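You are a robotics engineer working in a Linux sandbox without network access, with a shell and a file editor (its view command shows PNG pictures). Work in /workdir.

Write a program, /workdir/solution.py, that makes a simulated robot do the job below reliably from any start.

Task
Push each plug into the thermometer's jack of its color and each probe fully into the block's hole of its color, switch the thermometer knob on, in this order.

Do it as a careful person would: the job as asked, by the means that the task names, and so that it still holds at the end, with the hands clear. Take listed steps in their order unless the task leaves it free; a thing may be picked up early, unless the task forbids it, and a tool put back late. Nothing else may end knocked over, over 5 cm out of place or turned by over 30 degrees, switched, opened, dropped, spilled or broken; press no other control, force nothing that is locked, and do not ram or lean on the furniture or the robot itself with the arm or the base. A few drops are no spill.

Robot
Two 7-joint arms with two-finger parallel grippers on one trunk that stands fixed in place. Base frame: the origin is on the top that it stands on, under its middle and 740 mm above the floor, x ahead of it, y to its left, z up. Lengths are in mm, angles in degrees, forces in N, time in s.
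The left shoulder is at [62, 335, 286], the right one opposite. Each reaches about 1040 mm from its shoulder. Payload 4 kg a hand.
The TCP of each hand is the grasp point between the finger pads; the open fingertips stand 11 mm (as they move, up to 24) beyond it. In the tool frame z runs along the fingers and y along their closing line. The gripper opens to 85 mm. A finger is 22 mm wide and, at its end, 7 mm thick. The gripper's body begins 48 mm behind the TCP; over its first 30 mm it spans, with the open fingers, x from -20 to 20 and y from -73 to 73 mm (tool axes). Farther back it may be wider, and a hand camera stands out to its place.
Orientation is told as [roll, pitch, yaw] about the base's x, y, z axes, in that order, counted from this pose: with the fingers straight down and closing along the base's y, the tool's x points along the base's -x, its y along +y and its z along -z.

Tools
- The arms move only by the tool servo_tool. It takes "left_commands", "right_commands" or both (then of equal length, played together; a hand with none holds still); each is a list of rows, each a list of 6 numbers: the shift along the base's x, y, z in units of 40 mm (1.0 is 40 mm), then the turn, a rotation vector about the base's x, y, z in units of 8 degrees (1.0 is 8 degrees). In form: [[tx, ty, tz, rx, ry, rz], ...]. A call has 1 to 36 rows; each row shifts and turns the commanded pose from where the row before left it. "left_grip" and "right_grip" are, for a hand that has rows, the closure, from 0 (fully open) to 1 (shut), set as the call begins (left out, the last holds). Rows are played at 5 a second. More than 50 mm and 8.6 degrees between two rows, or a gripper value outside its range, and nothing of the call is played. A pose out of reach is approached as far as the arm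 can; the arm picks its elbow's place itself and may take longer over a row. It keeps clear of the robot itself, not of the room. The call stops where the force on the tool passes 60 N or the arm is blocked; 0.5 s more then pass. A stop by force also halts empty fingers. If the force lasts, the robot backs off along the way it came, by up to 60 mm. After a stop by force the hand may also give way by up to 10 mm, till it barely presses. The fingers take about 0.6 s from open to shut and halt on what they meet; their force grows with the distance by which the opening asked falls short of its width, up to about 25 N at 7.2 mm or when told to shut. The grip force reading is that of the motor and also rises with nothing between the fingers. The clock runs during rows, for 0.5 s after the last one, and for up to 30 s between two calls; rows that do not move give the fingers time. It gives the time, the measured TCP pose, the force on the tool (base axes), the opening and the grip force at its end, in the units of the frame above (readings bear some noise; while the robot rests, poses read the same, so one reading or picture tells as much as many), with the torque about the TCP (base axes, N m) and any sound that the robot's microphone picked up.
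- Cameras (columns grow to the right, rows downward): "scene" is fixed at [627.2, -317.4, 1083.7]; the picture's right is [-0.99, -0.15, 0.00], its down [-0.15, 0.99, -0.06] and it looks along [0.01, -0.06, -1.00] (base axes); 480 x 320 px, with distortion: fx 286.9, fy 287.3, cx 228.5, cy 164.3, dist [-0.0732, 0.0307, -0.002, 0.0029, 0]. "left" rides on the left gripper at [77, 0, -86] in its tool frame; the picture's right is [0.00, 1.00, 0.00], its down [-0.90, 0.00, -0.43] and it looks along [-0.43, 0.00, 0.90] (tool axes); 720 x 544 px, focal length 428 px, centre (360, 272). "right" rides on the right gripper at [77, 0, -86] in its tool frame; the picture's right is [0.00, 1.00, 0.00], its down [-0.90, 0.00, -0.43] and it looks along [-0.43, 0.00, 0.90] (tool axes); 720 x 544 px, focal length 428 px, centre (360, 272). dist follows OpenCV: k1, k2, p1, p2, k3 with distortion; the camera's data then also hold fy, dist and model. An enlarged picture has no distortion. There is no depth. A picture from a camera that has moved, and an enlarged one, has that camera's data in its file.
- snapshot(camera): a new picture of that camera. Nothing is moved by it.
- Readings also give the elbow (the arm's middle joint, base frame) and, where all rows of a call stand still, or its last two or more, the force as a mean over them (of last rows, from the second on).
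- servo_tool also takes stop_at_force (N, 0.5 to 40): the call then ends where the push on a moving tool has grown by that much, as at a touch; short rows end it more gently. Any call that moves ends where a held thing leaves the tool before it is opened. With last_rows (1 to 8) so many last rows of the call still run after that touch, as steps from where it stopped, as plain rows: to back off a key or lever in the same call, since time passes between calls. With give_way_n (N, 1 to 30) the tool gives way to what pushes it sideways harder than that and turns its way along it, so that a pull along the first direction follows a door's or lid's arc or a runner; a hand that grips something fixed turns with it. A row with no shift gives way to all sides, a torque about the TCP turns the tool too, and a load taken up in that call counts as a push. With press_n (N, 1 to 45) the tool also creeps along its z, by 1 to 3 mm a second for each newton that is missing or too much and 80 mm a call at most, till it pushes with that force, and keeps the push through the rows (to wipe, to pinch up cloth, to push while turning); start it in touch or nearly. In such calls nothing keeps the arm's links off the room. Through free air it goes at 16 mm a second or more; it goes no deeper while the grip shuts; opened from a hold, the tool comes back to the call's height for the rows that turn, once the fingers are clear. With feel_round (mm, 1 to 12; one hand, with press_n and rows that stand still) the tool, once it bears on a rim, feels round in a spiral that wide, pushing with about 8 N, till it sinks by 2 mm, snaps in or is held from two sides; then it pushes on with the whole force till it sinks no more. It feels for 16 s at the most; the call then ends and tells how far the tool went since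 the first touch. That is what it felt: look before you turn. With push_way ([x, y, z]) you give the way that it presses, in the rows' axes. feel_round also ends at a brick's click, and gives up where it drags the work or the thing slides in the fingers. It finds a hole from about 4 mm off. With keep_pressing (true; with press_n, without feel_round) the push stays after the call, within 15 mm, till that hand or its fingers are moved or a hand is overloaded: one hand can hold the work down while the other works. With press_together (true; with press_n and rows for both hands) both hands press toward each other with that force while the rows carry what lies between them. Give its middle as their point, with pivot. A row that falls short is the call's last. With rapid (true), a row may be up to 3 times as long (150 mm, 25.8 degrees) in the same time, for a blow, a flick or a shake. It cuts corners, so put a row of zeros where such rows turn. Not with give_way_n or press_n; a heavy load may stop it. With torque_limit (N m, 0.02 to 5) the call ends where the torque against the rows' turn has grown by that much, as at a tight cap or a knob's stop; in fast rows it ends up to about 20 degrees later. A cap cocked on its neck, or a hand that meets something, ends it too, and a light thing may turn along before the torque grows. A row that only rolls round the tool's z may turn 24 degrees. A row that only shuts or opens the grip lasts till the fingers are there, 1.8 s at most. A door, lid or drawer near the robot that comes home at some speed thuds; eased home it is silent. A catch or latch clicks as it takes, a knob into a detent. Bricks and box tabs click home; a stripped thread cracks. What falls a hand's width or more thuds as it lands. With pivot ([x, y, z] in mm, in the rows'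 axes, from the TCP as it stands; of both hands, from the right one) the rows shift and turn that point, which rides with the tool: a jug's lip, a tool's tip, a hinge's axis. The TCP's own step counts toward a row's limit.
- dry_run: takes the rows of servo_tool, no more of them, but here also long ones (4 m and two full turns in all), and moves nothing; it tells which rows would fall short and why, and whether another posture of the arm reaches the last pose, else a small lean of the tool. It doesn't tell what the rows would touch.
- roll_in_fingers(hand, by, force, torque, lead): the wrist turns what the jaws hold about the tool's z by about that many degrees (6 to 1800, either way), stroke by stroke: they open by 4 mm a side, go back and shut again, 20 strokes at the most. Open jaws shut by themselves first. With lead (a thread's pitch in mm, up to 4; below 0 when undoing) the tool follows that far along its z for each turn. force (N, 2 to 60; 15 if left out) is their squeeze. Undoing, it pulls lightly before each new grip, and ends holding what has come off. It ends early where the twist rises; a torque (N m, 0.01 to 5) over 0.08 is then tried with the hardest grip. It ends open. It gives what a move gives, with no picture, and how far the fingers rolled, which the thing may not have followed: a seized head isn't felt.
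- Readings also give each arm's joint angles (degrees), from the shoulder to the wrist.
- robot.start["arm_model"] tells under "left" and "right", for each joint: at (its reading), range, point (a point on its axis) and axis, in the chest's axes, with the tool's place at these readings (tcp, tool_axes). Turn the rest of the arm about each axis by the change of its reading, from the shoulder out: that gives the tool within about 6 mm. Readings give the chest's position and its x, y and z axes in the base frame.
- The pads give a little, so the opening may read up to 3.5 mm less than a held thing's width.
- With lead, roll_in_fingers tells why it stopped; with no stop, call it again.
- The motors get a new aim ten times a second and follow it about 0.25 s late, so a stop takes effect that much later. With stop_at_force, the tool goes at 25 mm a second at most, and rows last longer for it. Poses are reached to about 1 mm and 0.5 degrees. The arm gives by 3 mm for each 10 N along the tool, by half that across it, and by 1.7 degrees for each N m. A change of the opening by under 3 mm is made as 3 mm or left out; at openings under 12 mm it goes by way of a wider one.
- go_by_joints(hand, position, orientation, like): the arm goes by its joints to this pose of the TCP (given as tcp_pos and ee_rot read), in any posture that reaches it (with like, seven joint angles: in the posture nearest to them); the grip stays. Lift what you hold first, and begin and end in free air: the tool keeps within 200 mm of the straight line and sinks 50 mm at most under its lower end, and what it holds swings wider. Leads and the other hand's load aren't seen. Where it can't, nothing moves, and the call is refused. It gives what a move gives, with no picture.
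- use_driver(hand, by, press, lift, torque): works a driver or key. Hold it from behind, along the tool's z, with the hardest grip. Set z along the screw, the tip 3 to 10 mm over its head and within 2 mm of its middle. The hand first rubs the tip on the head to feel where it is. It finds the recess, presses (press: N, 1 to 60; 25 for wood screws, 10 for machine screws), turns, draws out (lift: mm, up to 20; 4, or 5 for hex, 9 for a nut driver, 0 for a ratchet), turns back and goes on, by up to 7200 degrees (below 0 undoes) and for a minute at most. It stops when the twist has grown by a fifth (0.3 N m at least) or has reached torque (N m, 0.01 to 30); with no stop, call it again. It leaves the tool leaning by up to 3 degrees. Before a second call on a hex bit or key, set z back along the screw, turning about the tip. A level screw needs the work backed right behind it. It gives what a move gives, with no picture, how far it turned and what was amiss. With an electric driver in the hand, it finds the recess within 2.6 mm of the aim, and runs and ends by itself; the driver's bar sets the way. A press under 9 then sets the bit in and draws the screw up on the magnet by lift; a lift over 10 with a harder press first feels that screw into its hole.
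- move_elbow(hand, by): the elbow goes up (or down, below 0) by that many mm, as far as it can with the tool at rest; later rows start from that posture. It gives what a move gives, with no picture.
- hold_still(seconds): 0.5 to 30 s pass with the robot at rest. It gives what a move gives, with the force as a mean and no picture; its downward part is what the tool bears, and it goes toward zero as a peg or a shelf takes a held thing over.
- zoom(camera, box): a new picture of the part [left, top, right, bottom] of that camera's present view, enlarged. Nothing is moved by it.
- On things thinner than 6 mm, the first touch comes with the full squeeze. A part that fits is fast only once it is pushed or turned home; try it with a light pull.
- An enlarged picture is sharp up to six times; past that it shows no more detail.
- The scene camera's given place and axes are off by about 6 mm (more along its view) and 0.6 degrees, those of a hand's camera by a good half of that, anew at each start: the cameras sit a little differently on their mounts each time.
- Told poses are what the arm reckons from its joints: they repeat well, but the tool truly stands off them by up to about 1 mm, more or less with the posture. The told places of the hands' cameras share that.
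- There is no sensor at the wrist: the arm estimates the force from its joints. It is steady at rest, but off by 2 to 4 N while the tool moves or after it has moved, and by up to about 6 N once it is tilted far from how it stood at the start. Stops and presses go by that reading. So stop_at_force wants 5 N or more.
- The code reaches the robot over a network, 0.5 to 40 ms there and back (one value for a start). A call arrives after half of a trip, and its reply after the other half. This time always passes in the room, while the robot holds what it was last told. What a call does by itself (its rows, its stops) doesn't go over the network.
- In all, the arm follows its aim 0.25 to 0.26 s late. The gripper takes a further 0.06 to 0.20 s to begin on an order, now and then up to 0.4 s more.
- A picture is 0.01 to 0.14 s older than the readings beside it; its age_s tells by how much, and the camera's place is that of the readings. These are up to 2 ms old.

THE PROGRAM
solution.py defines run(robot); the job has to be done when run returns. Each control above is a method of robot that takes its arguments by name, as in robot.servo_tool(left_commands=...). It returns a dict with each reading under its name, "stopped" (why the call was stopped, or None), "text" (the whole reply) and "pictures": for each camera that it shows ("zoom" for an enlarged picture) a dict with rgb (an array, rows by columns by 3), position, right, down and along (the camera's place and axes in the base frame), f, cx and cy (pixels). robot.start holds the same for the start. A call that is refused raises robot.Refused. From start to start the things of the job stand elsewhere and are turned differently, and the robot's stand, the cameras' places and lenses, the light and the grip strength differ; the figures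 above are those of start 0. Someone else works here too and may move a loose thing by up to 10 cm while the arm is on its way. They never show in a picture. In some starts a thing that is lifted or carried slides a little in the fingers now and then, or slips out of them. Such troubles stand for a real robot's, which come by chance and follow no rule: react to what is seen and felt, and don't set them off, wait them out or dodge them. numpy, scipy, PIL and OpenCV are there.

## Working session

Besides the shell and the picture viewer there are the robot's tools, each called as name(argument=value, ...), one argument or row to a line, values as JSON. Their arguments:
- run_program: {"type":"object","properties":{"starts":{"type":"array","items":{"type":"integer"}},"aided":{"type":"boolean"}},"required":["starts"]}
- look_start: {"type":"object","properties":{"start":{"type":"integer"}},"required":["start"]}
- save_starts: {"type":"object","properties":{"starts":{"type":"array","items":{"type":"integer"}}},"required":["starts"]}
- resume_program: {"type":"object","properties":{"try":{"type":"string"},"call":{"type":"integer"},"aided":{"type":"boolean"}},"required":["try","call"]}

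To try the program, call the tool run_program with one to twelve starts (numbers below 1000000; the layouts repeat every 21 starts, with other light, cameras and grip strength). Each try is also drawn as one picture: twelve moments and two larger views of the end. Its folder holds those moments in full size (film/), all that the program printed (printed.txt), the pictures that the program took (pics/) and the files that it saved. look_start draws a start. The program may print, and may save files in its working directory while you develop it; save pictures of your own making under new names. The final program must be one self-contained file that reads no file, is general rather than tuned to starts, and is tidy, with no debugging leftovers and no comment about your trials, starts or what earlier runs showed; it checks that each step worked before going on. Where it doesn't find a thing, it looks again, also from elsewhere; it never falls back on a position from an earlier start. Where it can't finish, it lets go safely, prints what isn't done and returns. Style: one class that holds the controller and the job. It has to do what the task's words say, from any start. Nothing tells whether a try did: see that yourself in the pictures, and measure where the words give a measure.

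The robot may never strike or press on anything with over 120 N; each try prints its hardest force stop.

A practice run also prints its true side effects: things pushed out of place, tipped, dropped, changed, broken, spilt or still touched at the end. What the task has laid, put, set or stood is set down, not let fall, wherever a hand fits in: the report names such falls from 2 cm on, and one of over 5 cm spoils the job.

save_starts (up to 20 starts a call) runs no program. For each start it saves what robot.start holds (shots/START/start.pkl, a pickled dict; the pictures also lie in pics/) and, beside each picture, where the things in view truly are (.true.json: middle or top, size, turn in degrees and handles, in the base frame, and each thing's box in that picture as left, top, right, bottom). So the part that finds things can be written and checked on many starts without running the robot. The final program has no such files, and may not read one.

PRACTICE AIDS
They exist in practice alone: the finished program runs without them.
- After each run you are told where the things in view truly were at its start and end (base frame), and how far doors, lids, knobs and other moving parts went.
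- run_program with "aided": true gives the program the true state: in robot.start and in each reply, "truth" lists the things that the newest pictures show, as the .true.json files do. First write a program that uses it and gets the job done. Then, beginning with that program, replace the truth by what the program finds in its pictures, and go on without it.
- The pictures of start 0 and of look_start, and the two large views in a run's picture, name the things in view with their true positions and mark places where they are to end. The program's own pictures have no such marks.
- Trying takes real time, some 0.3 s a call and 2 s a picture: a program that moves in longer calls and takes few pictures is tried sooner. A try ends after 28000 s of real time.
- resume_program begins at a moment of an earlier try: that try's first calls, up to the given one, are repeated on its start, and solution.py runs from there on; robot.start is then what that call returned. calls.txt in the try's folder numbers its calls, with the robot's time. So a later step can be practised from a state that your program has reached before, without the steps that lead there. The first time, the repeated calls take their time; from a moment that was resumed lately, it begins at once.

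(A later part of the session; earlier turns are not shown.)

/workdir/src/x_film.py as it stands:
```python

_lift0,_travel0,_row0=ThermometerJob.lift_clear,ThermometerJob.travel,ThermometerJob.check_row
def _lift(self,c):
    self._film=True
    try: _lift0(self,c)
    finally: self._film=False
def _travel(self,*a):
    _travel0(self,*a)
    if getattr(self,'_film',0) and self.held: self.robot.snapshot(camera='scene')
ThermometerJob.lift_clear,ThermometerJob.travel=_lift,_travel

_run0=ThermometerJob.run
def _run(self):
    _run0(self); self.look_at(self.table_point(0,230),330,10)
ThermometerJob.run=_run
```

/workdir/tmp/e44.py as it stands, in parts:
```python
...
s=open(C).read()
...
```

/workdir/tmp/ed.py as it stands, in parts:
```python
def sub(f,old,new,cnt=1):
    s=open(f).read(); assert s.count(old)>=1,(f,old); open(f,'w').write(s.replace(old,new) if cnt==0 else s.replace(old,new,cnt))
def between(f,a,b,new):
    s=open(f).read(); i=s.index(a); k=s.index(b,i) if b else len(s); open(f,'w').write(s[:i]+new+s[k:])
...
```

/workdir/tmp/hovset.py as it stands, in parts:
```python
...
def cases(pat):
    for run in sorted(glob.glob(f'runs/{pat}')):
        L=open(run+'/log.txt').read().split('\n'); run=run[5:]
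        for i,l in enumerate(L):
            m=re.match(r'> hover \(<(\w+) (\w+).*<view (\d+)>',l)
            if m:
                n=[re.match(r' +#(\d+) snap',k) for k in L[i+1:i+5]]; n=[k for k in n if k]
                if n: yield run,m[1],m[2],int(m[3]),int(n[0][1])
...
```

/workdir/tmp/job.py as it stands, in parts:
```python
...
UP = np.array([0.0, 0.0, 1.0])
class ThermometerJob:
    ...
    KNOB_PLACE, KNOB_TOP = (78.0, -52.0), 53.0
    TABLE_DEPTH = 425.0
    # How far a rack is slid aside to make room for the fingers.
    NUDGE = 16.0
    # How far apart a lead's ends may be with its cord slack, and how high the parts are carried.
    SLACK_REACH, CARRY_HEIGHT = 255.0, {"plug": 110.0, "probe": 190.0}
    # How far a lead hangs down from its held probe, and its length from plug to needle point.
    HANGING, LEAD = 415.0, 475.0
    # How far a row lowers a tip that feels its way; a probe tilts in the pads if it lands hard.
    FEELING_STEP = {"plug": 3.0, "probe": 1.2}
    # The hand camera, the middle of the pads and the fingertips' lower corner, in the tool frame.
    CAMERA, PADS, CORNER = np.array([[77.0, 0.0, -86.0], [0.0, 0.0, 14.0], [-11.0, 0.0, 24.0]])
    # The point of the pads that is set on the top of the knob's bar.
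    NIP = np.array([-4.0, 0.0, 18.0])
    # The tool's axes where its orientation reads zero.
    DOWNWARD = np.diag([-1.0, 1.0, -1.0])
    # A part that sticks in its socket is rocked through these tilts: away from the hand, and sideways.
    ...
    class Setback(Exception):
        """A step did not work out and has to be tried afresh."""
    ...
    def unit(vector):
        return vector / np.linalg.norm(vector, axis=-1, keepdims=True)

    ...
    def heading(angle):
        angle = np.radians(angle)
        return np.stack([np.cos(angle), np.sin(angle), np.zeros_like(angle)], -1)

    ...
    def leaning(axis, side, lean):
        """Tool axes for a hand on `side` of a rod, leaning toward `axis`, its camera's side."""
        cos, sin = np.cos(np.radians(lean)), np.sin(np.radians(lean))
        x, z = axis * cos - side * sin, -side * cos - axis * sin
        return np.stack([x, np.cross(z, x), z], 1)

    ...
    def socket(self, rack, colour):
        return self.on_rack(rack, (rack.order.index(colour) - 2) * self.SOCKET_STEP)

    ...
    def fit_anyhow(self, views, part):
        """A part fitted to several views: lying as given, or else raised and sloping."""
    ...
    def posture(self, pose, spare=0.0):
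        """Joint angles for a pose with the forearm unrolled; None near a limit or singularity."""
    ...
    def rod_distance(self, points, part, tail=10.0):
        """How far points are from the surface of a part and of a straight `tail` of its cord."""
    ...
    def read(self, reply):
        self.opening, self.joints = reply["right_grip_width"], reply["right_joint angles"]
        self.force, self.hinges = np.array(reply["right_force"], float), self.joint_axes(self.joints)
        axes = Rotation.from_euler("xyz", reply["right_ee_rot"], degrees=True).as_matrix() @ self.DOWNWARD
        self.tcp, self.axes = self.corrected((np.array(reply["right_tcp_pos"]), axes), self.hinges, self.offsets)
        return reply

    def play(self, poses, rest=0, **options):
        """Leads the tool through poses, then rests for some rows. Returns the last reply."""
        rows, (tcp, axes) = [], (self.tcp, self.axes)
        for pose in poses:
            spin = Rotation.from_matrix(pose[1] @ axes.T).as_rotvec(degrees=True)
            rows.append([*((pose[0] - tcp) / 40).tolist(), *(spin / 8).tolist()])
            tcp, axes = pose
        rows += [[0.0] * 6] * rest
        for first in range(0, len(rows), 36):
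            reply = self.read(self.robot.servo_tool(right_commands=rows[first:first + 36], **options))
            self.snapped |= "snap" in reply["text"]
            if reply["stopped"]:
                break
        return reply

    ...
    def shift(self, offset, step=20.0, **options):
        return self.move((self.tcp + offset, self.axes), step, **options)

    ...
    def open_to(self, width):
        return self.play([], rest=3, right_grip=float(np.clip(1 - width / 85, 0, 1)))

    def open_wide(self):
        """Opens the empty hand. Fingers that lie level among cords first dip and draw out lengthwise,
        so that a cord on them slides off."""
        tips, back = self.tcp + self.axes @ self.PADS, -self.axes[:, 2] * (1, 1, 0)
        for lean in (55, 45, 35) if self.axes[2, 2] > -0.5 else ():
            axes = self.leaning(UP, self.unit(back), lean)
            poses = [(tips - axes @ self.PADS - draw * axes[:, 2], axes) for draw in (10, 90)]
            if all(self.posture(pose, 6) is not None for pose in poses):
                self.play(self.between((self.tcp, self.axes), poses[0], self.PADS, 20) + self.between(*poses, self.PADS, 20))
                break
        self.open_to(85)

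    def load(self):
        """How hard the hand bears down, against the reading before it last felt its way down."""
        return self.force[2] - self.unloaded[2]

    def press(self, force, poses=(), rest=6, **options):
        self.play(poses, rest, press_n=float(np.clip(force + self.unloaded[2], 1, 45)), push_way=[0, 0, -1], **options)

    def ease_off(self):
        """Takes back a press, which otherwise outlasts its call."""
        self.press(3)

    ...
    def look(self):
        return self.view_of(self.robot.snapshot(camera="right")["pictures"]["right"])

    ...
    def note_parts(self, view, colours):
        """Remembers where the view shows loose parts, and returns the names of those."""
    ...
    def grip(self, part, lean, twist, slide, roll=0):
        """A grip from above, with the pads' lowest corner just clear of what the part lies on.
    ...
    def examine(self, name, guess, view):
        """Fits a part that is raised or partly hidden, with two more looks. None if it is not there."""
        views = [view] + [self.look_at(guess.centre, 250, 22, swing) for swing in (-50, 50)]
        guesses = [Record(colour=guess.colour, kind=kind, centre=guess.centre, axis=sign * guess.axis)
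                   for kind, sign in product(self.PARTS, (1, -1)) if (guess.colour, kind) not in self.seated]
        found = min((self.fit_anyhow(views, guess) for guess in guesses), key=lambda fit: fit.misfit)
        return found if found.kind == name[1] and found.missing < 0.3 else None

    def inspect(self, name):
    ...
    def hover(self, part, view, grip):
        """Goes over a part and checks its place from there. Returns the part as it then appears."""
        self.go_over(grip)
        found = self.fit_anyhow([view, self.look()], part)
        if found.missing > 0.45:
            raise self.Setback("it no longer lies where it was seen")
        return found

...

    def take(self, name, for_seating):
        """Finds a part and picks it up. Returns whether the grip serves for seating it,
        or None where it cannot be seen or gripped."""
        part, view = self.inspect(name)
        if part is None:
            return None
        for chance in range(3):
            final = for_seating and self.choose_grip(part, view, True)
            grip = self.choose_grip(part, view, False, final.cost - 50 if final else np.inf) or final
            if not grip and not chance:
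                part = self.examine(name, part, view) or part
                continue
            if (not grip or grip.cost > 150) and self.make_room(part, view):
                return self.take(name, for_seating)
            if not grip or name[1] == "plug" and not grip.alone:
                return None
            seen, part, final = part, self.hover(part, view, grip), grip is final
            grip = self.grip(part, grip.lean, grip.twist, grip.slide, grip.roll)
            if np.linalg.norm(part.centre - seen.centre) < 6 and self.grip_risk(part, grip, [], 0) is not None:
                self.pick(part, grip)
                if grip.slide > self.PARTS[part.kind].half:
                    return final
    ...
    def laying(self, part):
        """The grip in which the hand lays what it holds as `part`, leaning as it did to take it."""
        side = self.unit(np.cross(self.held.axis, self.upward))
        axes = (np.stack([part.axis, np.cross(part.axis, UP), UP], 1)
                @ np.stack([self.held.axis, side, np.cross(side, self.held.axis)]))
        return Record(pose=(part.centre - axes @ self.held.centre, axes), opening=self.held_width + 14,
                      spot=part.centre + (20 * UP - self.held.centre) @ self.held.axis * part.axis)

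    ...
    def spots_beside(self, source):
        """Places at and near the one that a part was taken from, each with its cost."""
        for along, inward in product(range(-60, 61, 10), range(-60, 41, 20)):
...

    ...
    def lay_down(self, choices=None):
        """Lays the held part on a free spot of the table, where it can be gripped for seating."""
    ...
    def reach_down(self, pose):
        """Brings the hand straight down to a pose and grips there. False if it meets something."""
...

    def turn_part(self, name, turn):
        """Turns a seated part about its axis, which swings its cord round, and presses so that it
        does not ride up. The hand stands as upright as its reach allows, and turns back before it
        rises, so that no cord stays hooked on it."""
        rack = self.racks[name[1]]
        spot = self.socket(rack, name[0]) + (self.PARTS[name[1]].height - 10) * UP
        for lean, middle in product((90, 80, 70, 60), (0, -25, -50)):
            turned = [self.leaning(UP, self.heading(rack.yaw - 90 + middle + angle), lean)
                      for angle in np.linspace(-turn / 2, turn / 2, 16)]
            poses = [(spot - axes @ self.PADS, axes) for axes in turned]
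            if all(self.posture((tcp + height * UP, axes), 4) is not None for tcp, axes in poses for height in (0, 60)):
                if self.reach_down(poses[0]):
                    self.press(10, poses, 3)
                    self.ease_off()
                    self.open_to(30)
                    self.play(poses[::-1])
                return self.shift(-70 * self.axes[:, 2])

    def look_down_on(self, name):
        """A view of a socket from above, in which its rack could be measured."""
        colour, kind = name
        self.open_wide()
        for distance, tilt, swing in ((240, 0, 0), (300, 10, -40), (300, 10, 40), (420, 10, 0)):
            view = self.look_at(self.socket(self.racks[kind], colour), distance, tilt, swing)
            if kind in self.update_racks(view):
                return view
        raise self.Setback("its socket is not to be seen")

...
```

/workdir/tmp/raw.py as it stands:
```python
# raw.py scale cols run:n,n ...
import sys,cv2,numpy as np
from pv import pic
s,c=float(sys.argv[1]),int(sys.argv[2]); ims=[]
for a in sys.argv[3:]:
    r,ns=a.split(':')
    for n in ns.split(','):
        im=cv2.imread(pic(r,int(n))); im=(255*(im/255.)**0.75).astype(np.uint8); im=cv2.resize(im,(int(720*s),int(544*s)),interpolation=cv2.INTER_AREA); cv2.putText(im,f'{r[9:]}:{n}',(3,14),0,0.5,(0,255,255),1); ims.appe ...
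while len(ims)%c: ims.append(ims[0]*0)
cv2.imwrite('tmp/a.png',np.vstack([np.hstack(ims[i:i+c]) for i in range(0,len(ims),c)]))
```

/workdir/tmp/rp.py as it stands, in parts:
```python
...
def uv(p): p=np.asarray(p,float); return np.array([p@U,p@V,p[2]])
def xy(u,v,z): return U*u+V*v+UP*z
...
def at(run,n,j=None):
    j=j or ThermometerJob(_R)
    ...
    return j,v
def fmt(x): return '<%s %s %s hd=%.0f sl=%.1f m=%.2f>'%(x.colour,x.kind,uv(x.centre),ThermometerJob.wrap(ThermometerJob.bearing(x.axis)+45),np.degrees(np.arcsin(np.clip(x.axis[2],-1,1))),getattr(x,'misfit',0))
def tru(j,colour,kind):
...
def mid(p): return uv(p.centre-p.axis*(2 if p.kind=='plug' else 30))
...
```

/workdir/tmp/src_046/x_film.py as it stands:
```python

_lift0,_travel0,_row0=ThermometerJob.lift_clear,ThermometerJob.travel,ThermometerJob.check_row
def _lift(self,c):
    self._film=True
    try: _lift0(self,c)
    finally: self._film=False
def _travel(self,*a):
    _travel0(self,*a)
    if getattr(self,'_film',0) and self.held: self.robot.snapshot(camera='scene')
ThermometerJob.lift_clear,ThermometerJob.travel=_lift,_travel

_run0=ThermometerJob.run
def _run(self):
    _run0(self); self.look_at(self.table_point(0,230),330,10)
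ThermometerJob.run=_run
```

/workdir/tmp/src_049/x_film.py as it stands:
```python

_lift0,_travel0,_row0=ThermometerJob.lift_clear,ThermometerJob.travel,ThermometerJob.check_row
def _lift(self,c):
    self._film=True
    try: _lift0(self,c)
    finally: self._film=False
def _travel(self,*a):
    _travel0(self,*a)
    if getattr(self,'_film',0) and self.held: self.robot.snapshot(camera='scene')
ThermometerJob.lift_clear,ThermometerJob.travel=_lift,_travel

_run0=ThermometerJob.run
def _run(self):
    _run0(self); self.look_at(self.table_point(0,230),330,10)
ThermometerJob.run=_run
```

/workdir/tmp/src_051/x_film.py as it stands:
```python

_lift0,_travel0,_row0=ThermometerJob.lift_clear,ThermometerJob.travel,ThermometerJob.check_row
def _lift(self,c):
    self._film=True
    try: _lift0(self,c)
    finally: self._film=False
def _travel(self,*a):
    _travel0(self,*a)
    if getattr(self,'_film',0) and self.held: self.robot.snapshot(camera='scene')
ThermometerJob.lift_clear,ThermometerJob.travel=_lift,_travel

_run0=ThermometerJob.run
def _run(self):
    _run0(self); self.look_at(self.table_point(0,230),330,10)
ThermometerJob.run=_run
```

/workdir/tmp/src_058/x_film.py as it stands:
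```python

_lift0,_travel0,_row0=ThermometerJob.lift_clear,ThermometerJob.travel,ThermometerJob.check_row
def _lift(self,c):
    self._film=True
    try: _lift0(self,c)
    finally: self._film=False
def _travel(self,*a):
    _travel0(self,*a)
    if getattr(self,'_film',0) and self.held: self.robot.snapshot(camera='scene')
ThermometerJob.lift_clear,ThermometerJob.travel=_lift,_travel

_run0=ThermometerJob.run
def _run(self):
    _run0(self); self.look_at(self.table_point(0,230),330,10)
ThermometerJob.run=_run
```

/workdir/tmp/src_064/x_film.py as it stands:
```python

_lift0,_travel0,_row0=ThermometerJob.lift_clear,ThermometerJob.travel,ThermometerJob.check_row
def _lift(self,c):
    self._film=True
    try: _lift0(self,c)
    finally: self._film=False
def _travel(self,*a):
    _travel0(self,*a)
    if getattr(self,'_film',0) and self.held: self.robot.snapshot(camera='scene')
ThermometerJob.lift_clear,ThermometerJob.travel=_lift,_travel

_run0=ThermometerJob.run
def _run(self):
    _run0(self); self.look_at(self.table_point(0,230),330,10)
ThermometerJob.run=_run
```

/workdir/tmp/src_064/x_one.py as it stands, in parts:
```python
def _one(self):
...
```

View /workdir/tmp/a.png

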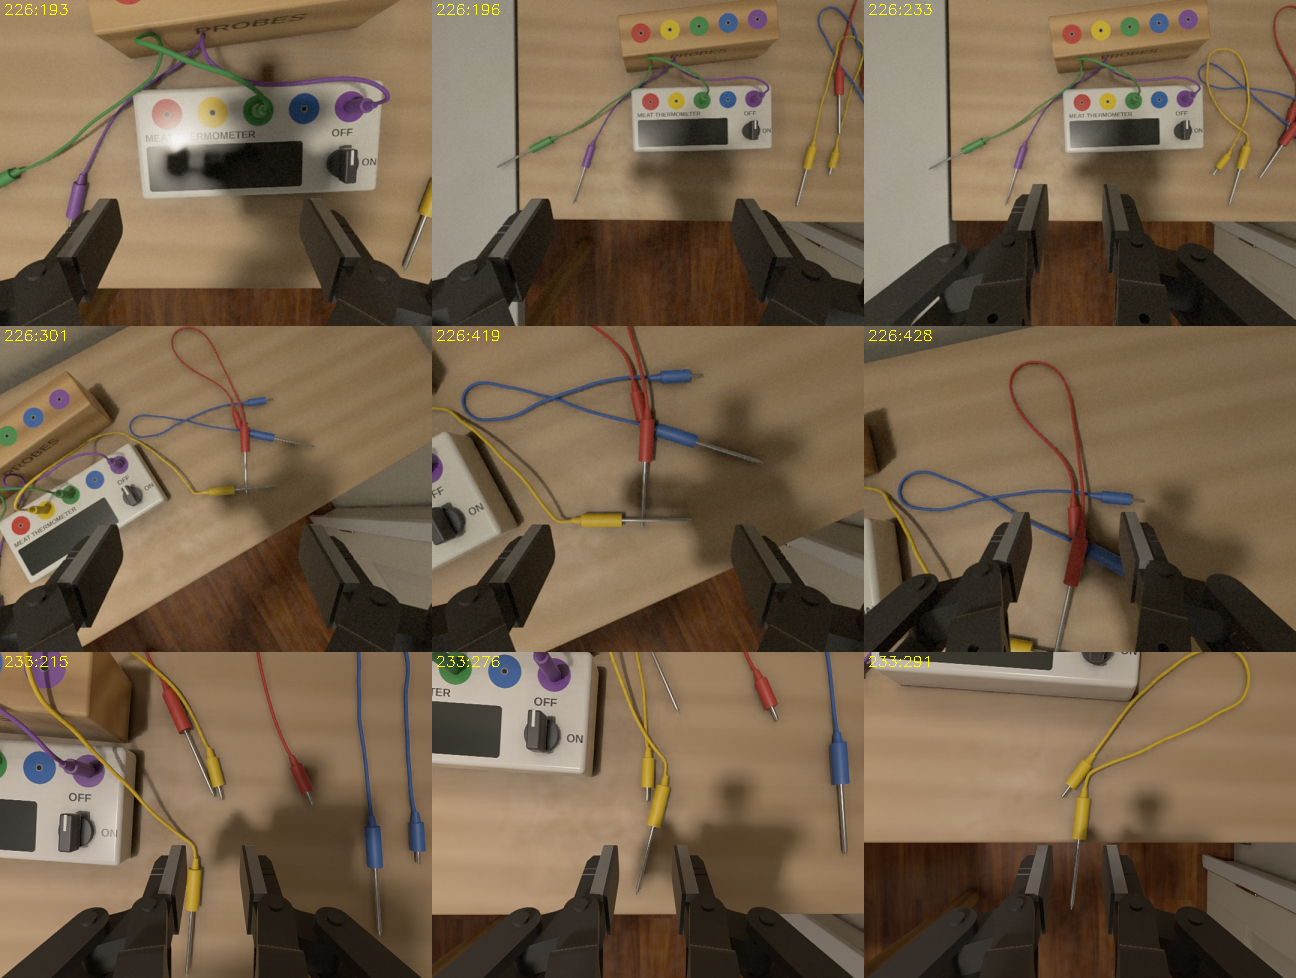

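```bash
cd /workdir; export PYTHONPATH=$PYTHONPATH:tmp; python tmp/lg.py 050_start201 563 582 | cut -c1-130; sed -n '/def fit_outline/,/def fit_held/p' src/c_see.py; cat tmp/mk.py src/x_one.py src/a2_init.py
```

```text
 #563 snapshot
< cords_near {'purple'}
< cords_near {'purple'}
> turn_part ((purple,probe),80)
 #564 3 grip=0.65 [767.2 253. 215.9] F [-1.1 -0.4 -0.9] w 30.7 
 #565 17 [807.2 303.3 182.6] F [-0.1 -0.1 -0.6] w 30.7 
 #566 3 [807.1 304.1 144.9] F [-0.1 -1.6 0.9] w 30.7 
 #567 8 stop_at=6 [807.5 303.3 122.3] F [1.9 1.5 2.8] w 30.7 
 #568 4 grip=1.0 [807.5 303.3 122.3] F [1.9 1.4 2.9] w 13.2 
 #569 19 press_n=10.9 [810. 302.7 122.3] F [-4.2 -2.7 9.7] w 13.2 
 #570 6 press_n=3.9 [809.8 302.7 122.3] F [-2.7 -1.5 5. ] w 13.2 
 #571 3 grip=0.65 [809.8 302.7 122.2] F [-1.5 -0.8 -1.7] w 30.5 
 #572 4 [806.9 289.8 183.8] F [-2.8 0.5 -5.8] w 30.5 
 #573 3 grip=0.0 [807.6 289.7 182.7] F [ 0.2 -1. -4.3] w 84.5 
 #574 6 [767.3 253.1 218.5] F [ 1.6 0. -1.4] w 84.5 
 #575 2 [767.2 252.4 216.6] F [ 1.6 -0.4 -2.1] w 84.5 
 #576 snapshot
 #577 9 [713. 240.1 261.7] F [ 1.4 0. -9.7] w 84.0 
 #578 2 [713.4 239.2 264.3] F [ 1.3 -0.8 -8.9] w 84.0 
 #579 snapshot
 #580 11 [788.5 223.1 264.8] F [-1.6 0.9 -8.4] w 84.0 
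 #581 snapshot
 #582 7 [767.7 198.6 383. ] F [-0.4 1.1 -8.1] w 84.0 
    def fit_outline(self, views, shape, spread):
        """Fits shape(x), a part, to its colour in the views; x stays within about `spread` of 0.

        The part comes back with its misfit (0 is perfect), the share of it that was in view and
        the share of it in which its colour was missing. Given several views, it may be partly
        hidden behind a rack.
        """
        x, several = np.zeros(len(spread)), len(views) > 1
        for blur in (1.5, 0.0):
            patches = [self.patch(view, shape(x), 3 + 3 * blur, several) for view in views]

            def cover(patch, part):
                gap = self.outside(patch.origin, patch.rays, part) + self.THINNING.get(part.colour, 0) * patch.pixel
                return 0.5 - 0.5 * np.tanh(gap / (2 * max(blur, 0.55 * patch.pixel)))

            def errors(x):
                part = shape(x)
                return np.concatenate([(cover(p, part) - p.values) * p.pixel * p.stride for p in patches]
                                      + [0.5 * x / spread])

            x = least_squares(errors, x, max_nfev=20, xtol=1e-3, ftol=1e-4, method="lm").x
        part = shape(x)
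        patches = [self.patch(view, part, 5, several) for view in views]
        models = [cover(patch, part) for patch in patches]
        areas = [model.sum() * (patch.pixel * patch.stride) ** 2 for model, patch in zip(models, patches)]
        telling = [(model, patch.values) for model, patch, area in zip(models, patches, areas) if area >= max(areas) / 3]
        part.misfit = max(float(np.sum((model - values) ** 2) + 1) / (model.sum() + 1) for model, values in telling)
        part.missing = max(float(model @ (1 - values) + 1) / (model.sum() + 1) for model, values in telling)
        half = self.PARTS[part.kind].half
        line = part.centre + np.linspace(-half - 3, half + 14, 12)[None, :, None] * part.axis
        part.seen = min(float(self.sample(view, view.open, line).mean()) for view in views)
        return part

    def fit_lying(self, views, part, free):
        """Refines a part's pose; its height and slope are `free` only with two views or more."""
        yaw, slope = self.bearing(part.axis), np.degrees(np.arcsin(part.axis[2]))

        def shape(x):
            rise = np.radians(slope + x[4])
            return Record(colour=part.colour, kind=part.kind, centre=part.centre + x[:3],
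                          axis=self.heading(yaw + x[3]) * np.cos(rise) + UP * np.sin(rise))

        spread = np.array([20, 20, 10, 40, 20] if free else [20, 20, 0.05, 40, 0.1])
        return self.fit_outline(views, shape, spread)

    def fit_anyhow(self, views, part):
        """A part fitted to several views: lying as given, or else raised and sloping."""
        flat, guesses = self.fit_lying(views, part, False), [part]
        if flat.misfit > 0.3:
            ray = (views[0].origin - part.centre) / (views[0].origin - part.centre)[2]
            guesses += [Record(colour=part.colour, kind=part.kind, centre=part.centre + rise * ray,
                               axis=self.unit(self.heading(self.bearing(part.axis)) + slope * UP))
                        for rise, slope in product((-15, 0, 15, 30, 50, 70, 90), (-0.6, 0, 0.6))]
        size = self.PARTS[part.kind]
        raised = [fit for fit in (self.fit_lying(views, guess, True) for guess in guesses)
                  if fit.centre[2] > size.radius + size.half * abs(fit.axis[2]) - 2 and fit.misfit < flat.misfit - 0.04]
        best = min([flat] + raised, key=lambda fit: fit.misfit)
        if part.kind == "probe" and best.misfit > 0.3 and flat.missing < 0.15 and abs(flat.axis[2]) < 0.05:
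            return self.fit_needle(views[0], flat) or best
        return best

    def fit_needle(self, view, part):
        """A lying probe set right by its grey needle, for when its body merges with its plug or cord.
        None if no needle shows."""
        warm, own = np.log(view.rgb[..., 0] / view.rgb[..., 2]), view.masks[part.colour]
        plain = view.open * (sum(view.masks.values()) < 0.3)
        centres, best = self.plane_grid(part.centre, 16).reshape(-1, 1, 3), (0.0,)
        for yaw in range(0, 360, 2):
            axis, across = self.heading(yaw), self.heading(yaw + 90)
            body = centres + np.array([a * axis + b * across for a, b in product((-18, -6, 6, 18), (-5, 5))])
            needle = centres - np.outer(np.arange(24, 87, 4), axis)
            grey, left, right = (self.sample(view, warm, needle + side * across) for side in (0, 4.5, -4.5))
            line = np.clip((np.minimum(left, right) - grey) / 0.2, 0, 1) * self.sample(view, plain, needle)
            score = line.mean(1) * self.sample(view, own, body).mean(1)
            best = max(best, (score.max(), yaw, score.argmax()))
        if best[0] > 0.6:
            return Record(**{**vars(part), "centre": centres[best[2], 0], "axis": self.heading(best[1]), "merged": True})

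    def within(self, rack, points, margin=0.0):
        """Whether points lie over a rack."""
        offset = points - rack.centre
        behind = offset @ self.heading(rack.yaw + 90)
        return ((np.abs(offset @ self.heading(rack.yaw)) < self.RACK_HALF + margin)
                & (behind > -rack.front - margin) & (behind < rack.back + margin))

    def seated_part(self, colour, kind):
        centre = self.socket(self.racks[kind], colour) + self.PARTS[kind].half * UP
        return Record(colour=colour, kind=kind, centre=centre, axis=UP)

    def find_parts(self, view, colour, limit=0.25):
        """The plugs and probes of a colour that lie loose in the view and fit within a limit,
        best fit first."""
        rays = view.rays @ view.axes.T
        mask = (view.masks[colour] * view.open > 0.45) & (rays[..., 2] < -0.25)
        for kind, rack in self.racks.items():
            on_top = self.on_level(view.origin, rays[mask], rack.top)
            loose = np.linalg.norm(on_top - self.socket(rack, colour), axis=1) > self.DISC_RADIUS + 2
            if (colour, kind) in self.seated:
                loose &= self.outside(view.origin, rays[mask], self.seated_part(colour, kind)) > 2.5
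            mask[mask] = loose
        mask = cv2.morphologyEx(mask.astype(np.uint8), cv2.MORPH_CLOSE, np.ones((3, 3), np.uint8))
        pixel = (view.origin[2] - 6) / np.maximum(-rays[..., 2], 0.25) / view.f
        width = cv2.distanceTransform(mask, cv2.DIST_L2, 5) * pixel
        count, labels = cv2.connectedComponents((width > 3.9).astype(np.uint8))
        found = []
        for label in range(1, count):
            blob = rays[labels == label]
            floor = 0.0
            for rack in self.racks.values():
                if self.within(rack, self.on_level(view.origin, blob.mean(0), rack.top + 6)):
                    floor = rack.top
            points = self.on_level(view.origin, blob, floor + 6.5)
            centre = points.mean(0)
            inward = (centre - self.table.front) @ self.table.inward
            if (len(points) < 8 or width[labels == label].max() > (11 if limit < 1 else 16)
                    or not -15 < inward < self.TABLE_DEPTH + 15 or np.ptp(points, axis=0).max() > 80):
                continue
            axis = np.linalg.eigh(np.cov(points.T))[1][:, 2]
            guesses = [Record(colour=colour, kind=kind, axis=self.heading(self.bearing(axis) + flip),
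                              centre=np.array([*centre[:2], floor + size.radius]))
                       for (kind, size), flip in product(self.PARTS.items(), (0, 180))
                       if (colour, kind) not in self.seated]
            fits = [self.fit_lying([view], guess, False) for guess in guesses]
            found += sorted((fit for fit in fits if fit.seen > 0.95), key=lambda fit: fit.misfit)[:1]
        return sorted((part for part in found if part.misfit < limit), key=lambda part: part.misfit)

    def fit_held(self, first, second, hole):
# mk.py run state_n "held or None" "code": dev build that resumes with that state
import sys,pickle,os,glob
sys.argv[2]=max(k for k in (int(f.split('_')[-1][:-4]) for f in glob.glob(f'runs/{sys.argv[1]}/state_*.pkl')) if k<=int(sys.argv[2])); print('state',sys.argv[2])
s=pickle.load(open(f'runs/{sys.argv[1]}/state_{int(sys.argv[2]):03d}.pkl','rb')); s={k:s[k] for k in('mount','offsets','racks','seated','table','span','from_right','home','sources','slants') if k in s}
os.system('./build.sh x_one.py >/dev/null'); open('solution.py','a').write(f'\nSTATE={pickle.dumps(s)!r}\nHELD={sys.argv[3]}\nCODE={sys.argv[4]!r}\n')

def _one(self):
    import pickle
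    vars(self).update({k:v for k,v in pickle.loads(STATE).items() if k in('mount','offsets','racks','seated','table','span','from_right','home','sources','slants')})
    if HELD:
        self.held=self.in_tool(self.seated_part(*HELD),(self.tcp,self.axes)); self.held_width=2*self.PARTS[HELD[1]].radius; self.seated.discard(HELD); self.snapped=True
        self.upward=self.unit(UP*0+[-0.54,0,-0.84]); hole=self.socket(self.racks[HELD[1]],HELD[0])
    exec(CODE,{**globals(),**locals()})
ThermometerJob.run=_one
    class Setback(Exception):
        """A step did not work out and has to be tried afresh."""

    def __init__(self, robot):
        self.robot = robot
        model = robot.start["arm_model"]["right"]
        joints = np.array(model["point"] + [model["tcp"]]) + robot.start["chest position"]
        self.shoulder = np.array([*joints[0, :2], joints[1, 2]])
        self.upper, self.fore, self.hand = np.linalg.norm(np.diff(joints[1::2], axis=0), axis=1)
        self.links = list(zip(joints, np.array(model["axis"]), model["at"]))
        self.mount, self.offsets = np.zeros(6), np.zeros(7)
        self.table, self.span, self.overview = None, None, []
        self.held, self.held_width, self.upward = None, 0.0, None
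        self.unloaded, self.snapped = np.zeros(3), False
        self.racks, self.loose, self.sources, self.missed = {}, {}, {}, defaultdict(list)
        # A part counts as seated once it stands in its socket, and as home once felt to be fully in.
        self.seated, self.home, self.from_right = set(), set(), set()
        self.slants, self.felt, self.switched_on = {}, [0.0], False
        self.pulls, self.regrips, self.nudges = Counter(), Counter(), Counter()
        self.troubles = self.Setback, robot.Refused, ValueError
        self.read(robot.start)
```

```bash
cd /workdir; export PYTHONPATH=$PYTHONPATH:tmp; python tmp/raw.py 0.6 3 050_start201:563,575,578
```

```text
(no output)
```

View /workdir/tmp/a.png

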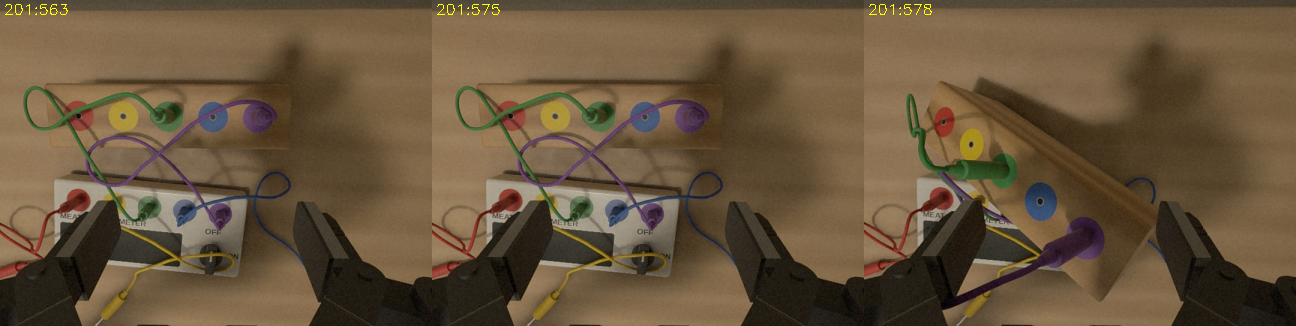

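```bash
cd /workdir; cat > tmp/t141.py <<'E'
import glob,re,numpy as np
def F(l):
    m=re.search(r'F \[([^]]*)\]',l); return np.array(m[1].split(),float)
T=[];W=[]
for f in sorted(glob.glob('runs/0[45]*_start*/log.txt')):
    L=open(f).read().split('\n'); r=f.split('/')[1]
    for i,l in enumerate(L):
        m=re.match(r'> turn_part \(\((\w+),(\w+)\),(-?\d+)\)',l)
        if m:
            seg=[]
            for k in L[i+1:i+20]:
                if not k.startswith('   ') or 'snapshot' in k or 'grip=0.0 ' in k: break
                seg.append(k)
            if len(seg)>7 and 'F [' in seg[-1] and 'F [' in seg[-2]: T.append((round(F(seg[-1])[2]-F(seg[-2])[2],1),round(F(seg[-1])[2],1),r,re.search(r'#\d+',seg[-1])[0],m[2]))
        if l.startswith('< push_on_end'):
            seg=[k for k in L[i+1:i+8] if k.startswith('   ')]
            prev=[k for k in L[i-3:i] if 'F [' in k]
            if len(seg)>1 and 'grip=0.0 ' in seg[1] and 'F [' in seg[0] and prev: W.append((round(F(seg[0])[2]-F(prev[-1])[2],1),round(F(seg[0])[2],1),r,re.search(r'#\d+',seg[0])[0]))
for X in T,W:
    X.sort(); print(len(X),np.percentile([x[0] for x in X],[2,10,50,90]),np.percentile([x[1] for x in X],[2,10,50,90]))
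    for x in X[:12]: print('  ',*x)
E
python tmp/t141.py; cd /workdir; sed -n '/def view_of/,/def project/p' src/c_see.py
```

```text
152 [-3.596 -2.07  -0.8    0.5  ] [-2.896 -1.6   -0.3    1.1  ]
   -7.3 -8.9 044_start131 #1017 probe
   -4.1 -5.8 050_start201 #572 probe
   -3.7 -3.0 050_start215 #777 probe
   -3.6 -2.9 044_start141 #947 probe
   -3.4 -1.2 042_start121 #797 probe
   -3.2 -1.5 040_start101 #790 probe
   -3.0 -2.0 044_start145 #631 probe
   -2.8 -1.9 044_start126 #1186 probe
   -2.8 -1.6 042_start121 #809 probe
   -2.6 -1.0 042_start116 #866 probe
   -2.5 -0.6 050_start203 #707 probe
   -2.4 -1.6 050_start206 #639 probe
327 [-4.048 -2.54  -0.4    1.9  ] [-3.748 -2.     0.1    1.7  ]
   -12.6 -12.9 055_start224 #586
   -5.6 0.5 050_start212 #280
   -5.0 0.9 044_start128 #315
   -4.9 0.7 044_start128 #716
   -4.4 2.0 044_start128 #510
   -4.2 -1.7 050_start202 #123
   -4.1 -2.0 044_start145 #431
   -4.0 0.7 044_start128 #87
   -3.9 2.4 050_start212 #83
   -3.7 -0.2 044_start134 #285
   -3.7 0.0 044_start134 #773
   -3.7 0.7 044_start128 #141
    def view_of(self, picture):
        """A picture with its camera, a soft mask for each colour and the fingers' shadow."""
        rgb = cv2.GaussianBlur(picture["rgb"].astype(np.float32), (0, 0), 0.7) + 6
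        red, blue = np.log(rgb[..., 0] / rgb[..., 1]), np.log(rgb[..., 2] / rgb[..., 1])
        wood = np.clip((0.35 * red - 0.6 * blue) / 0.4825, 0, 1)
        vivid = np.hypot(red - 0.35 * wood, blue + 0.6 * wood)
        hue = np.degrees(np.arctan2(blue + 0.3, red - 0.2))
        masks = {name: np.clip((vivid / level - 0.3) / 0.7, 0, 1)
                 * (np.abs(self.wrap(hue - middle)) < width)
                 for name, (middle, width, level) in self.COLOURS.items()}
        rows, columns = np.indices(red.shape) + 0.5
        rays = self.unit(np.dstack([columns - picture["cx"], rows - picture["cy"],
                                    np.full(red.shape, picture["f"])]))
        told = np.stack([picture[name] for name in ("right", "down", "along")], 1)
        view = Record(rgb=np.sqrt(rgb), shade=np.log(rgb.mean(2)), masks=masks, rays=rays,
                      f=picture["f"], middle=np.array([picture["cx"], picture["cy"]]) - 0.5,
                      told=(np.array(picture["position"]), told), hinges=self.hinges,
                      tool=(self.tcp, self.axes))
        view.origin, view.axes = self.mounted(view, self.mount, self.offsets)
        in_tool = rays @ (self.axes.T @ view.axes).T
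        origin = (view.origin - self.tcp) @ self.axes
        hidden = np.zeros(red.shape, bool)
        for face in (12.0, 4.0, -4.0, -12.0):
            reach = (face - origin[0]) / np.minimum(in_tool[..., 0], -1e-3)
            y, z = (origin[k] + reach * in_tool[..., k] for k in (1, 2))
            beside, behind = np.abs(y) - self.opening / 2, self.finger_reach(self.opening) - z
            hidden |= (behind > -1) & (beside > -0.7) & ((beside < 17) | (behind > 32 + face))
        view.open = (~hidden).astype(np.float32)
        return view

    @staticmethod
    def finger_reach(opening):
        """How far the fingertips stand beyond the TCP."""
        return float(np.interp(opening, [12, 34, 60, 85], [24, 23.3, 19, 11]))

    def mounted(self, view, mount, offsets):
        """The camera's place and axes, corrected for the joints and for how it sits on its mount."""
        origin, axes = self.corrected(view.told, view.hinges, offsets)
        return origin + axes @ mount[:3], axes @ Rotation.from_rotvec(mount[3:], degrees=True).as_matrix()

    @staticmethod
    def project(view, points):
```

```bash
cd /workdir; export PYTHONPATH=$PYTHONPATH:tmp; cat > tmp/t142.py <<'E'
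from rp import *
J=ThermometerJob(_R) if 0 else None
import rp
j=ThermometerJob(rp._R)
n=0
def part(t,c,k):
    ax=j.heading(t['yaw']+90); 
    return Record(colour=c,kind=k,axis=ax,centre=np.array(t['centre'])+ax*(2 if k=='plug' else 30))
M=[]
for f in sorted(glob.glob('runs/0[45]*_start*/log.txt')):
    r=f.split('/')[1]; L=open(f).read().split('\n')
    for i,l in enumerate(L):
        m=re.match(r'< inspect \(<(\w+) plug .*view (\d+)',l)
        if m:
            try: s=pickle.load(open(f'runs/{r}/state_{int(m[2]):03d}.pkl','rb'))
            except: continue
            T=s.get('truth') or {}; n+=1
            if m[1]+' plug' in T and m[1]+' probe' in T:
                a,b=part(T[m[1]+' plug'],m[1],'plug'),part(T[m[1]+' probe'],m[1],'probe')
                d=j.rod_distance(a.centre[None],b,40)[0]; v=uv(b.centre)[1]
                if d<17 or v<45: print(r,m[2],m[1],'d %.0f'%d,'probe',uv(b.centre),'plug',uv(a.centre))
        m=re.match(r'< fit_held <\w+ (\w+) .* m=([\d.]+)',l)
        if m and L[i+1].startswith('  ') and 'err' in L[i+1]:
            e=np.array(re.search(r'err \[([^]]*)',L[i+1])[1].split(),float); M.append((m[1],float(m[2]),np.linalg.norm(e),r,i))
print(n)
for k in('plug','probe'):
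    X=np.array([x[1:3] for x in M if x[0]==k]); print(k,len(X),np.percentile(X[:,0],[50,90,97,99]),np.percentile(X[:,1],[50,90,97,99]))
    print([(x[1],round(x[2],1),x[3][-7:]) for x in M if x[0]==k and x[2]>7])
j,v=at('055_start235',648)
print(j.held.centre,j.held.axis,j.upward)
E
python tmp/t142.py
```

```text
040_start100 292 red d 10 probe [942.9 130.7  10. ] plug [992.7 197.4   6. ]
040_start100 601 red d 10 probe [942.9 130.7  10. ] plug [992.7 197.4   6. ]
040_start121 243 red d 17 probe [925.5  99.9   8. ] plug [988.  185.4   7. ]
042_start100 291 red d 6 probe [934.  100.7   8. ] plug [980.4 184.    6. ]
042_start121 278 red d 14 probe [928.3 102.7   7. ] plug [987.9 188.2   7. ]
044_start128 185 yellow d 13 probe [874.  109.8   6. ] plug [892.9 164.9   6. ]
044_start131 379 blue d 13 probe [1055.6  229.4   11. ] plug [1099.2  234.9    6. ]
044_start131 756 blue d 60 probe [688.   44.6   7. ] plug [836.1  36.8   6. ]
044_start145 68 purple d 5 probe [504.5 143.1  10. ] plug [527.8  68.4   6. ]
050_start200 46 purple d 13 probe [509.3 177.6   6. ] plug [553.   89.7   6. ]
050_start206 70 purple d 16 probe [500.6 117.1   7. ] plug [509.7 166.8   6. ]
050_start212 184 yellow d 8 probe [863.6 107.3   7. ] plug [863.2  44.4   6. ]
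050_start212 201 yellow d 7 probe [861.4 106.3   7. ] plug [866.9  43.    6. ]
050_start212 218 red d 12 probe [891.7 267.7   7. ] plug [976.3 208.2   6. ]
050_start212 222 red d 12 probe [891.7 267.7   7. ] plug [976.3 208.2   6. ]
050_start212 290 yellow d 7 probe [862.3 106.3   7. ] plug [869.1  43.7   6. ]
050_start212 308 yellow d 5 probe [866.5 106.3   7. ] plug [871.9  43.7   6. ]
050_start212 326 yellow d 6 probe [869.7 105.6   7. ] plug [873.4  43.7   6. ]
050_start212 344 yellow d 9 probe [863.9 104.9   7. ] plug [878.1  43.    6. ]
053_start212 8 yellow d 8 probe [863.6 107.3   7. ] plug [863.2  44.4   6. ]
054_start212 8 yellow d 8 probe [863.6 107.3   7. ] plug [863.2  44.4   6. ]
054_start212 47 yellow d 96 probe [815.9  25.5 -75. ] plug [763.5  69.7   6. ]
055_start229 66 purple d 11 probe [494.1 138.7   7. ] plug [514.4 120.1   6. ]
055_start229 83 purple d 13 probe [491.5 137.4   7. ] plug [512.9 120.1   6. ]
055_start229 361 purple d 13 probe [493.2 136.    7. ] plug [512.8 120.1   6. ]
055_start233 276 yellow d 12 probe [869.2 110.4   7. ] plug [859.9 142.    6. ]
055_start233 291 yellow d 10 probe [750.6 -34.1   7. ] plug [751.9  64.2   6. ]
055_start233 313 yellow d 22 probe [772.9 -31.6   7. ] plug [732.7  48.    6. ]
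770
plug 330 [ 5.3  9.  22.  44.2] [1.3 3.9 8.2 9.3]
[(10.88, np.float64(8.3), 'tart100'), (6.34, np.float64(9.0), 'tart100'), (10.76, np.float64(8.3), 'start10'), (25.88, np.float64(10.4), '_start8'), (11.23, np.float64(12.4), '_start8'), (10.61, np.float64(7.5), 'tart100'), (5.76, np.float64(8.2), 'tart100'), (10.44, np.float64(7.6), 'tart115'), (4.71, np.float64(7.5), 'tart115'), (8.51, np.float64(7.1), 'tart121'), (15.36, np.float64(9.0), 'tart134'), (8.52, np.float64(9.5), 'tart134'), (42.15, np.float64(8.6), 'tart204'), (10.25, np.float64(7.8), 'tart205'), (5.83, np.float64(7.9), 'tart205'), (21.87, np.float64(8.2), 'tart212'), (13.28, np.float64(9.8), 'tart212'), (8.29, np.float64(7.0), 'tart226'), (7.63, np.float64(7.5), 'tart226')]
probe 408 [ 15.2  57.3 241.3 319.5] [ 1.7  4.8  7.4 10.8]
[(88.33, np.float64(10.8), 'start87'), (161.17, np.float64(62.5), 'start87'), (36.21, np.float64(10.8), 'start93'), (100.43, np.float64(7.7), 'tart126'), (324.07, np.float64(21.3), 'tart201'), (274.69, np.float64(10.4), 'tart201'), (313.14, np.float64(7.2), 'tart201'), (310.13, np.float64(30.1), 'tart201'), (67.14, np.float64(8.6), 'tart207'), (64.92, np.float64(7.5), 'tart207'), (49.5, np.float64(9.0), 'tart208'), (28.26, np.float64(7.9), 'tart209'), (39.91, np.float64(8.1), 'tart235'), (39.45, np.float64(16.6), 'tart235')]
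[-5.1 -0.4  2.6] [ 0.8  0.1 -0.6] None
```

```bash
cd /workdir; export PYTHONPATH=$PYTHONPATH:tmp; cat > tmp/e65.py <<'E'
from ed import *
sub(D,'''        rows, (tcp, axes) = [], (self.tcp, self.axes)
        for pose in poses:
''','''        rows, (tcp, axes) = [], (self.tcp, self.axes)
        for pose in self.between((tcp, axes), poses[0], np.zeros(3), 48, 8.3) + list(poses[1:]) if poses else ():
''')
between(D,'    def open_wide(self):','    def load(self):','''    def withdraw(self, ways):
        """Takes the empty hand out from among cords by the first of some ways, each a list of poses,
        on which none hangs on it. Where a cord pulls, the hand goes back as it came."""
        for way in ways:
            poses = [(self.tcp, self.axes)]
            for pose in way:
                poses += self.between(poses[-1], pose, self.PADS, 10)
            for done in range(1, len(poses), 4):
                self.play(poses[done:done + 4])
                if self.force[2] < -self.TUG and way is not ways[-1]:
                    self.play(poses[:done + 3][::-1])
                    break
            else:
                return

    def open_wide(self):
        """Opens the empty hand. Fingers that lie level among cords first dip and draw out lengthwise,
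        so that a cord on them slides off; failing that, they slip out sideways first."""
        back, ways = -self.axes[:, 2] * (1, 1, 0), []
        for aside in (0, 60, -60, 0) if self.axes[2, 2] > -0.5 else ():
            tcp = self.tcp + aside * self.axes[:, 1]
            for lean in (55, 45, 35):
                axes = self.leaning(UP, self.unit(back), lean)
                poses = [(tcp + (self.axes - axes) @ self.PADS - draw * axes[:, 2], axes) for draw in (10, 90)]
                if all(self.posture(pose, 6) is not None for pose in poses):
                    ways.append([(tcp, self.axes)] * bool(aside) + poses)
                    break
        self.withdraw(ways)
        self.open_to(85)

''')
sub(H,'''    # How far a row lowers''','''    # The downward force that tells of a cord that hangs on the empty hand.
    TUG = 4.5
    # How far a row lowers''')
between(J,'    def turn_part(self, name, turn):','    def look_down_on','''    def turn_part(self, name, turn):
        """Turns a seated part about its axis, which swings its cord round, and presses so that it
        does not ride up. The hand stands as upright as its reach allows. If the cord catches on
        it, it turns back before it rises."""
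        rack = self.racks[name[1]]
        spot = self.socket(rack, name[0]) + (self.PARTS[name[1]].height - 10) * UP
        for lean, middle in product((90, 80, 70, 60), (0, -25, -50)):
            turned = [self.leaning(UP, self.heading(rack.yaw - 90 + middle + angle), lean)
                      for angle in np.linspace(-turn / 2, turn / 2, 16)]
            poses = [(spot - axes @ self.PADS, axes) for axes in turned]
            if all(self.posture((tcp + height * UP, axes), 4) is not None for tcp, axes in poses for height in (0, 60)):
                if not self.reach_down(poses[0]):
                    return self.shift(-70 * self.axes[:, 2])
                self.press(10, poses, 3)
                self.ease_off()
                self.open_to(30)
                return self.withdraw([[(tcp, axes), (tcp - 80 * axes[:, 2], axes)]
                                      for tcp, axes in (poses[-1], poses[0], poses[8], poses[-1])])

''')
sub(J,'''        return Record(pose=(part.centre - axes @ self.held.centre, axes), opening=self.held_width + 14,
''','''        tcp = part.centre - axes @ self.held.centre
        # If the part has slid inward, the fingertips meet the table before it does.
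        tcp[2] = max(tcp[2], np.abs(axes[2]) @ np.abs(self.CORNER))
        return Record(pose=(tcp, axes), opening=self.held_width + 14,
''')
sub(J,'''        return found if found.kind == name[1] and found.missing < 0.3 else None
''','''        found.views = views
        return found if found.kind == name[1] and found.missing < 0.3 else None
''')
sub(J,'''        found = self.fit_anyhow([view, self.look()], part)
        if found.missing > 0.45:
            raise self.Setback("it no longer lies where it was seen")
''','''        views = getattr(part, "views", [view])
        found = self.fit_anyhow(views + [self.look()], part)
        if found.missing > 0.45:
            raise self.Setback("it no longer lies where it was seen")
        found.views = views
''')
sub(J,'''    def take(self, name, for_seating):''','''    def in_the_way(self, plug):
        """A plug's own probe, if it lies against it or so near the table's edge that it may be drawn over."""
        probe = self.loose.get((plug.colour, "probe"))
        if probe and (self.rod_distance(plug.centre[None], probe, 40)[0] < 12
                      or (probe.centre - self.table.front) @ self.table.inward < 35):
            return probe

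    def take(self, name, for_seating):''')
sub(J,'''        if part is None:
            return None
        for chance in range(3):
''','''        if part is None:
            return None
        probe = name[1] == "plug" and self.nudges[name] < 2 and self.in_the_way(part)
        if probe:
            self.nudges[name] += 1
            if self.take((name[0], "probe"), False) is not None:
                self.lay_down(self.spots_beside(probe))
            return self.take(name, for_seating)
        for chance in range(3):
''')
E
python tmp/e65.py; ./build.sh x_film.py; cat > tmp/t143.py <<'E'
from rp import *
import time
# 226: hover with the side views
run='055_start226'
j,v405=at(run,405); vs=[v405]+[at(run,n,j)[1] for n in (414,416)]
j,v418=at(run,418,j)
g=Record(colour='red',kind='probe',centre=xy(975.6,156.3,14.1),axis=j.unit(j.heading(65-45)+np.tan(np.radians(12))*UP))
for n in (421,424,427):
    j,v=at(run,n,j); t=time.time(); f=j.fit_anyhow(vs+[v],g); print(n,fmt(f),'%.2f'%f.missing,mid(f),tru(j,'red','probe'),'%.1fs'%(time.time()-t)); g=f
# 235: lay down
run='055_start235'
j,v=at(run,600); ov=[v]
j,v=at(run,648,j); j.overview=ov
src=Record(colour='yellow',kind='probe',centre=xy(569.3,106,7),axis=j.heading(40-45)); j.sources['yellow','probe']=src
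j.upward=j.grip(src,33,0,0).pose[1][2]; j.held_width=14
j.raise_cord=lambda a:None; j.travel=lambda *a:None; j.let_go=lambda p:print('lay',fmt(p))
j.lay_down()
# 233
run='055_start233'
for n in (215,276,291,313):
    j,v=at(run,n); j.note_parts(v,j.COLOURS); print(n,[fmt(p) for k,p in j.loose.items() if k[0]=='yellow'], ('yellow','plug') in j.loose and bool(j.in_the_way(j.loose['yellow','plug'])))
E
python tmp/t143.py
```

```text
2090 ../solution.py
421 <red probe [975.7 156.5  14.1] hd=65 sl=12.0 m=0.29> 0.13 [963.3 129.9   7.9] truth [960.3 128.7  10. ] hd=240 tilt=82 0.6s
424 <red probe [975.6 156.4  14.2] hd=65 sl=12.0 m=0.27> 0.13 [963.2 129.8   7.9] truth [960.3 128.7  10. ] hd=240 tilt=82 0.5s
427 <red probe [975.7 156.4  14.1] hd=65 sl=12.0 m=0.25> 0.13 [963.3 129.8   7.9] truth [960.3 128.7  10. ] hd=240 tilt=82 0.5s
lay <yellow probe [454.8  96.1   7. ] hd=25 sl=0.0 m=0.00>
215 ['<yellow plug [888.6 224.    6. ] hd=104 sl=0.0 m=0.10>', '<yellow probe [867.4 110.8   7. ] hd=85 sl=-0.0 m=0.07>'] False
276 ['<yellow probe [869.7 110.8   7. ] hd=77 sl=-0.0 m=0.11>', '<yellow plug [859.5 143.5   6. ] hd=88 sl=0.1 m=0.32>'] False
291 ['<yellow probe [756.8  25.6   7. ] hd=84 sl=-0.0 m=0.13>', '<yellow plug [754.5  67.5   6. ] hd=53 sl=0.0 m=0.25>'] True
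313 ['<yellow plug [735.3  51.5   6. ] hd=50 sl=0.0 m=0.21>', '<yellow probe [761.4  27.6   7. ] hd=100 sl=0.0 m=0.10>'] True
```

```bash
cd /workdir; export PYTHONPATH=$PYTHONPATH:tmp; sed -i 's/probe, 40)\[0\] < 12/probe, 40)[0] < 16/' src/e_job.py; cat > tmp/mk2.py <<'E'
# mk2.py run n u v "code" ... : dev build that resumes with the state whose place is nearest the hand
import sys,pickle,os,glob
A=sys.argv[1:]; cases=[]
for run,n,u,v,code in zip(*[iter(A)]*5):
    k=max(k for k in (int(f.split('_')[-1][:-4]) for f in glob.glob(f'runs/{run}/state_*.pkl')) if k<=int(n))
    s=pickle.load(open(f'runs/{run}/state_{k:03d}.pkl','rb')); s={k:s[k] for k in('mount','offsets','racks','seated','table','span','from_right','home','sources','slants') if k in s}
    u,v=float(u),float(v); cases.append((((u+v)/2**.5,(v-u)/2**.5),pickle.dumps(s),code))
os.system('./build.sh x_one.py >/dev/null')
open('solution.py','a').write(f'''
CASES={cases!r}
HELD=None
def _two(self):
    global STATE,CODE
    _,STATE,CODE=min(CASES,key=lambda c:np.linalg.norm(self.tcp[:2]-c[0]))
    _one(self)
ThermometerJob.run=_two
''')
E
python tmp/mk2.py 055_start224 585 765 227 "self.play([],rest=1); self.open_wide(); self.look(); self.look_down_on(('yellow','probe'))" 055_start237 563 693 280 "
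self.play([],rest=1)
rack=self.racks['probe']; spot=self.socket(rack,'green')+29.2*UP
turned=[self.leaning(UP,self.heading(rack.yaw-90+a),90) for a in np.linspace(40,-40,16)]
poses=[(spot-a@self.PADS,a) for a in turned]
print([round(float(np.trace(a.T@self.axes)),2) for a in turned])
self.withdraw([[(t,a),(t-80*a[:,2],a)] for t,a in (poses[-1],poses[0],poses[8],poses[-1])]); self.look(); self.look_down_on(('blue','probe'))"; python -c "import ast;ast.parse(open('solution.py').read())"; python tmp/lg.py 055_start237 556 564 | head -3; grep "#563\|#557" runs/055_start237/log.txt
```

```text
 #556 3 grip=0.65 [735. 231.7 216.8] F [ 1.5 -1.2 1.4] w 30.0 
 #557 11 [693.3 280.5 182.9] F [-0.1 -0.4 0.6] w 30.0 
 #558 3 [694. 280.1 145.2] F [1.3 0.1 0.9] w 30.0 
    #557 t=947 servo command=11 [693.3 280.5 182.9] q [ -6  52 -25  51  20  80  76] F [-0.1 -0.4  0.6] w 30.0 
    #563 t=960 servo command=3 grip=0.65 [693.2 280.7 121.6] q [ 1 53 -6 57  5 70  3] F [ 0.5 -1.2  1.1] w 30.4 
```

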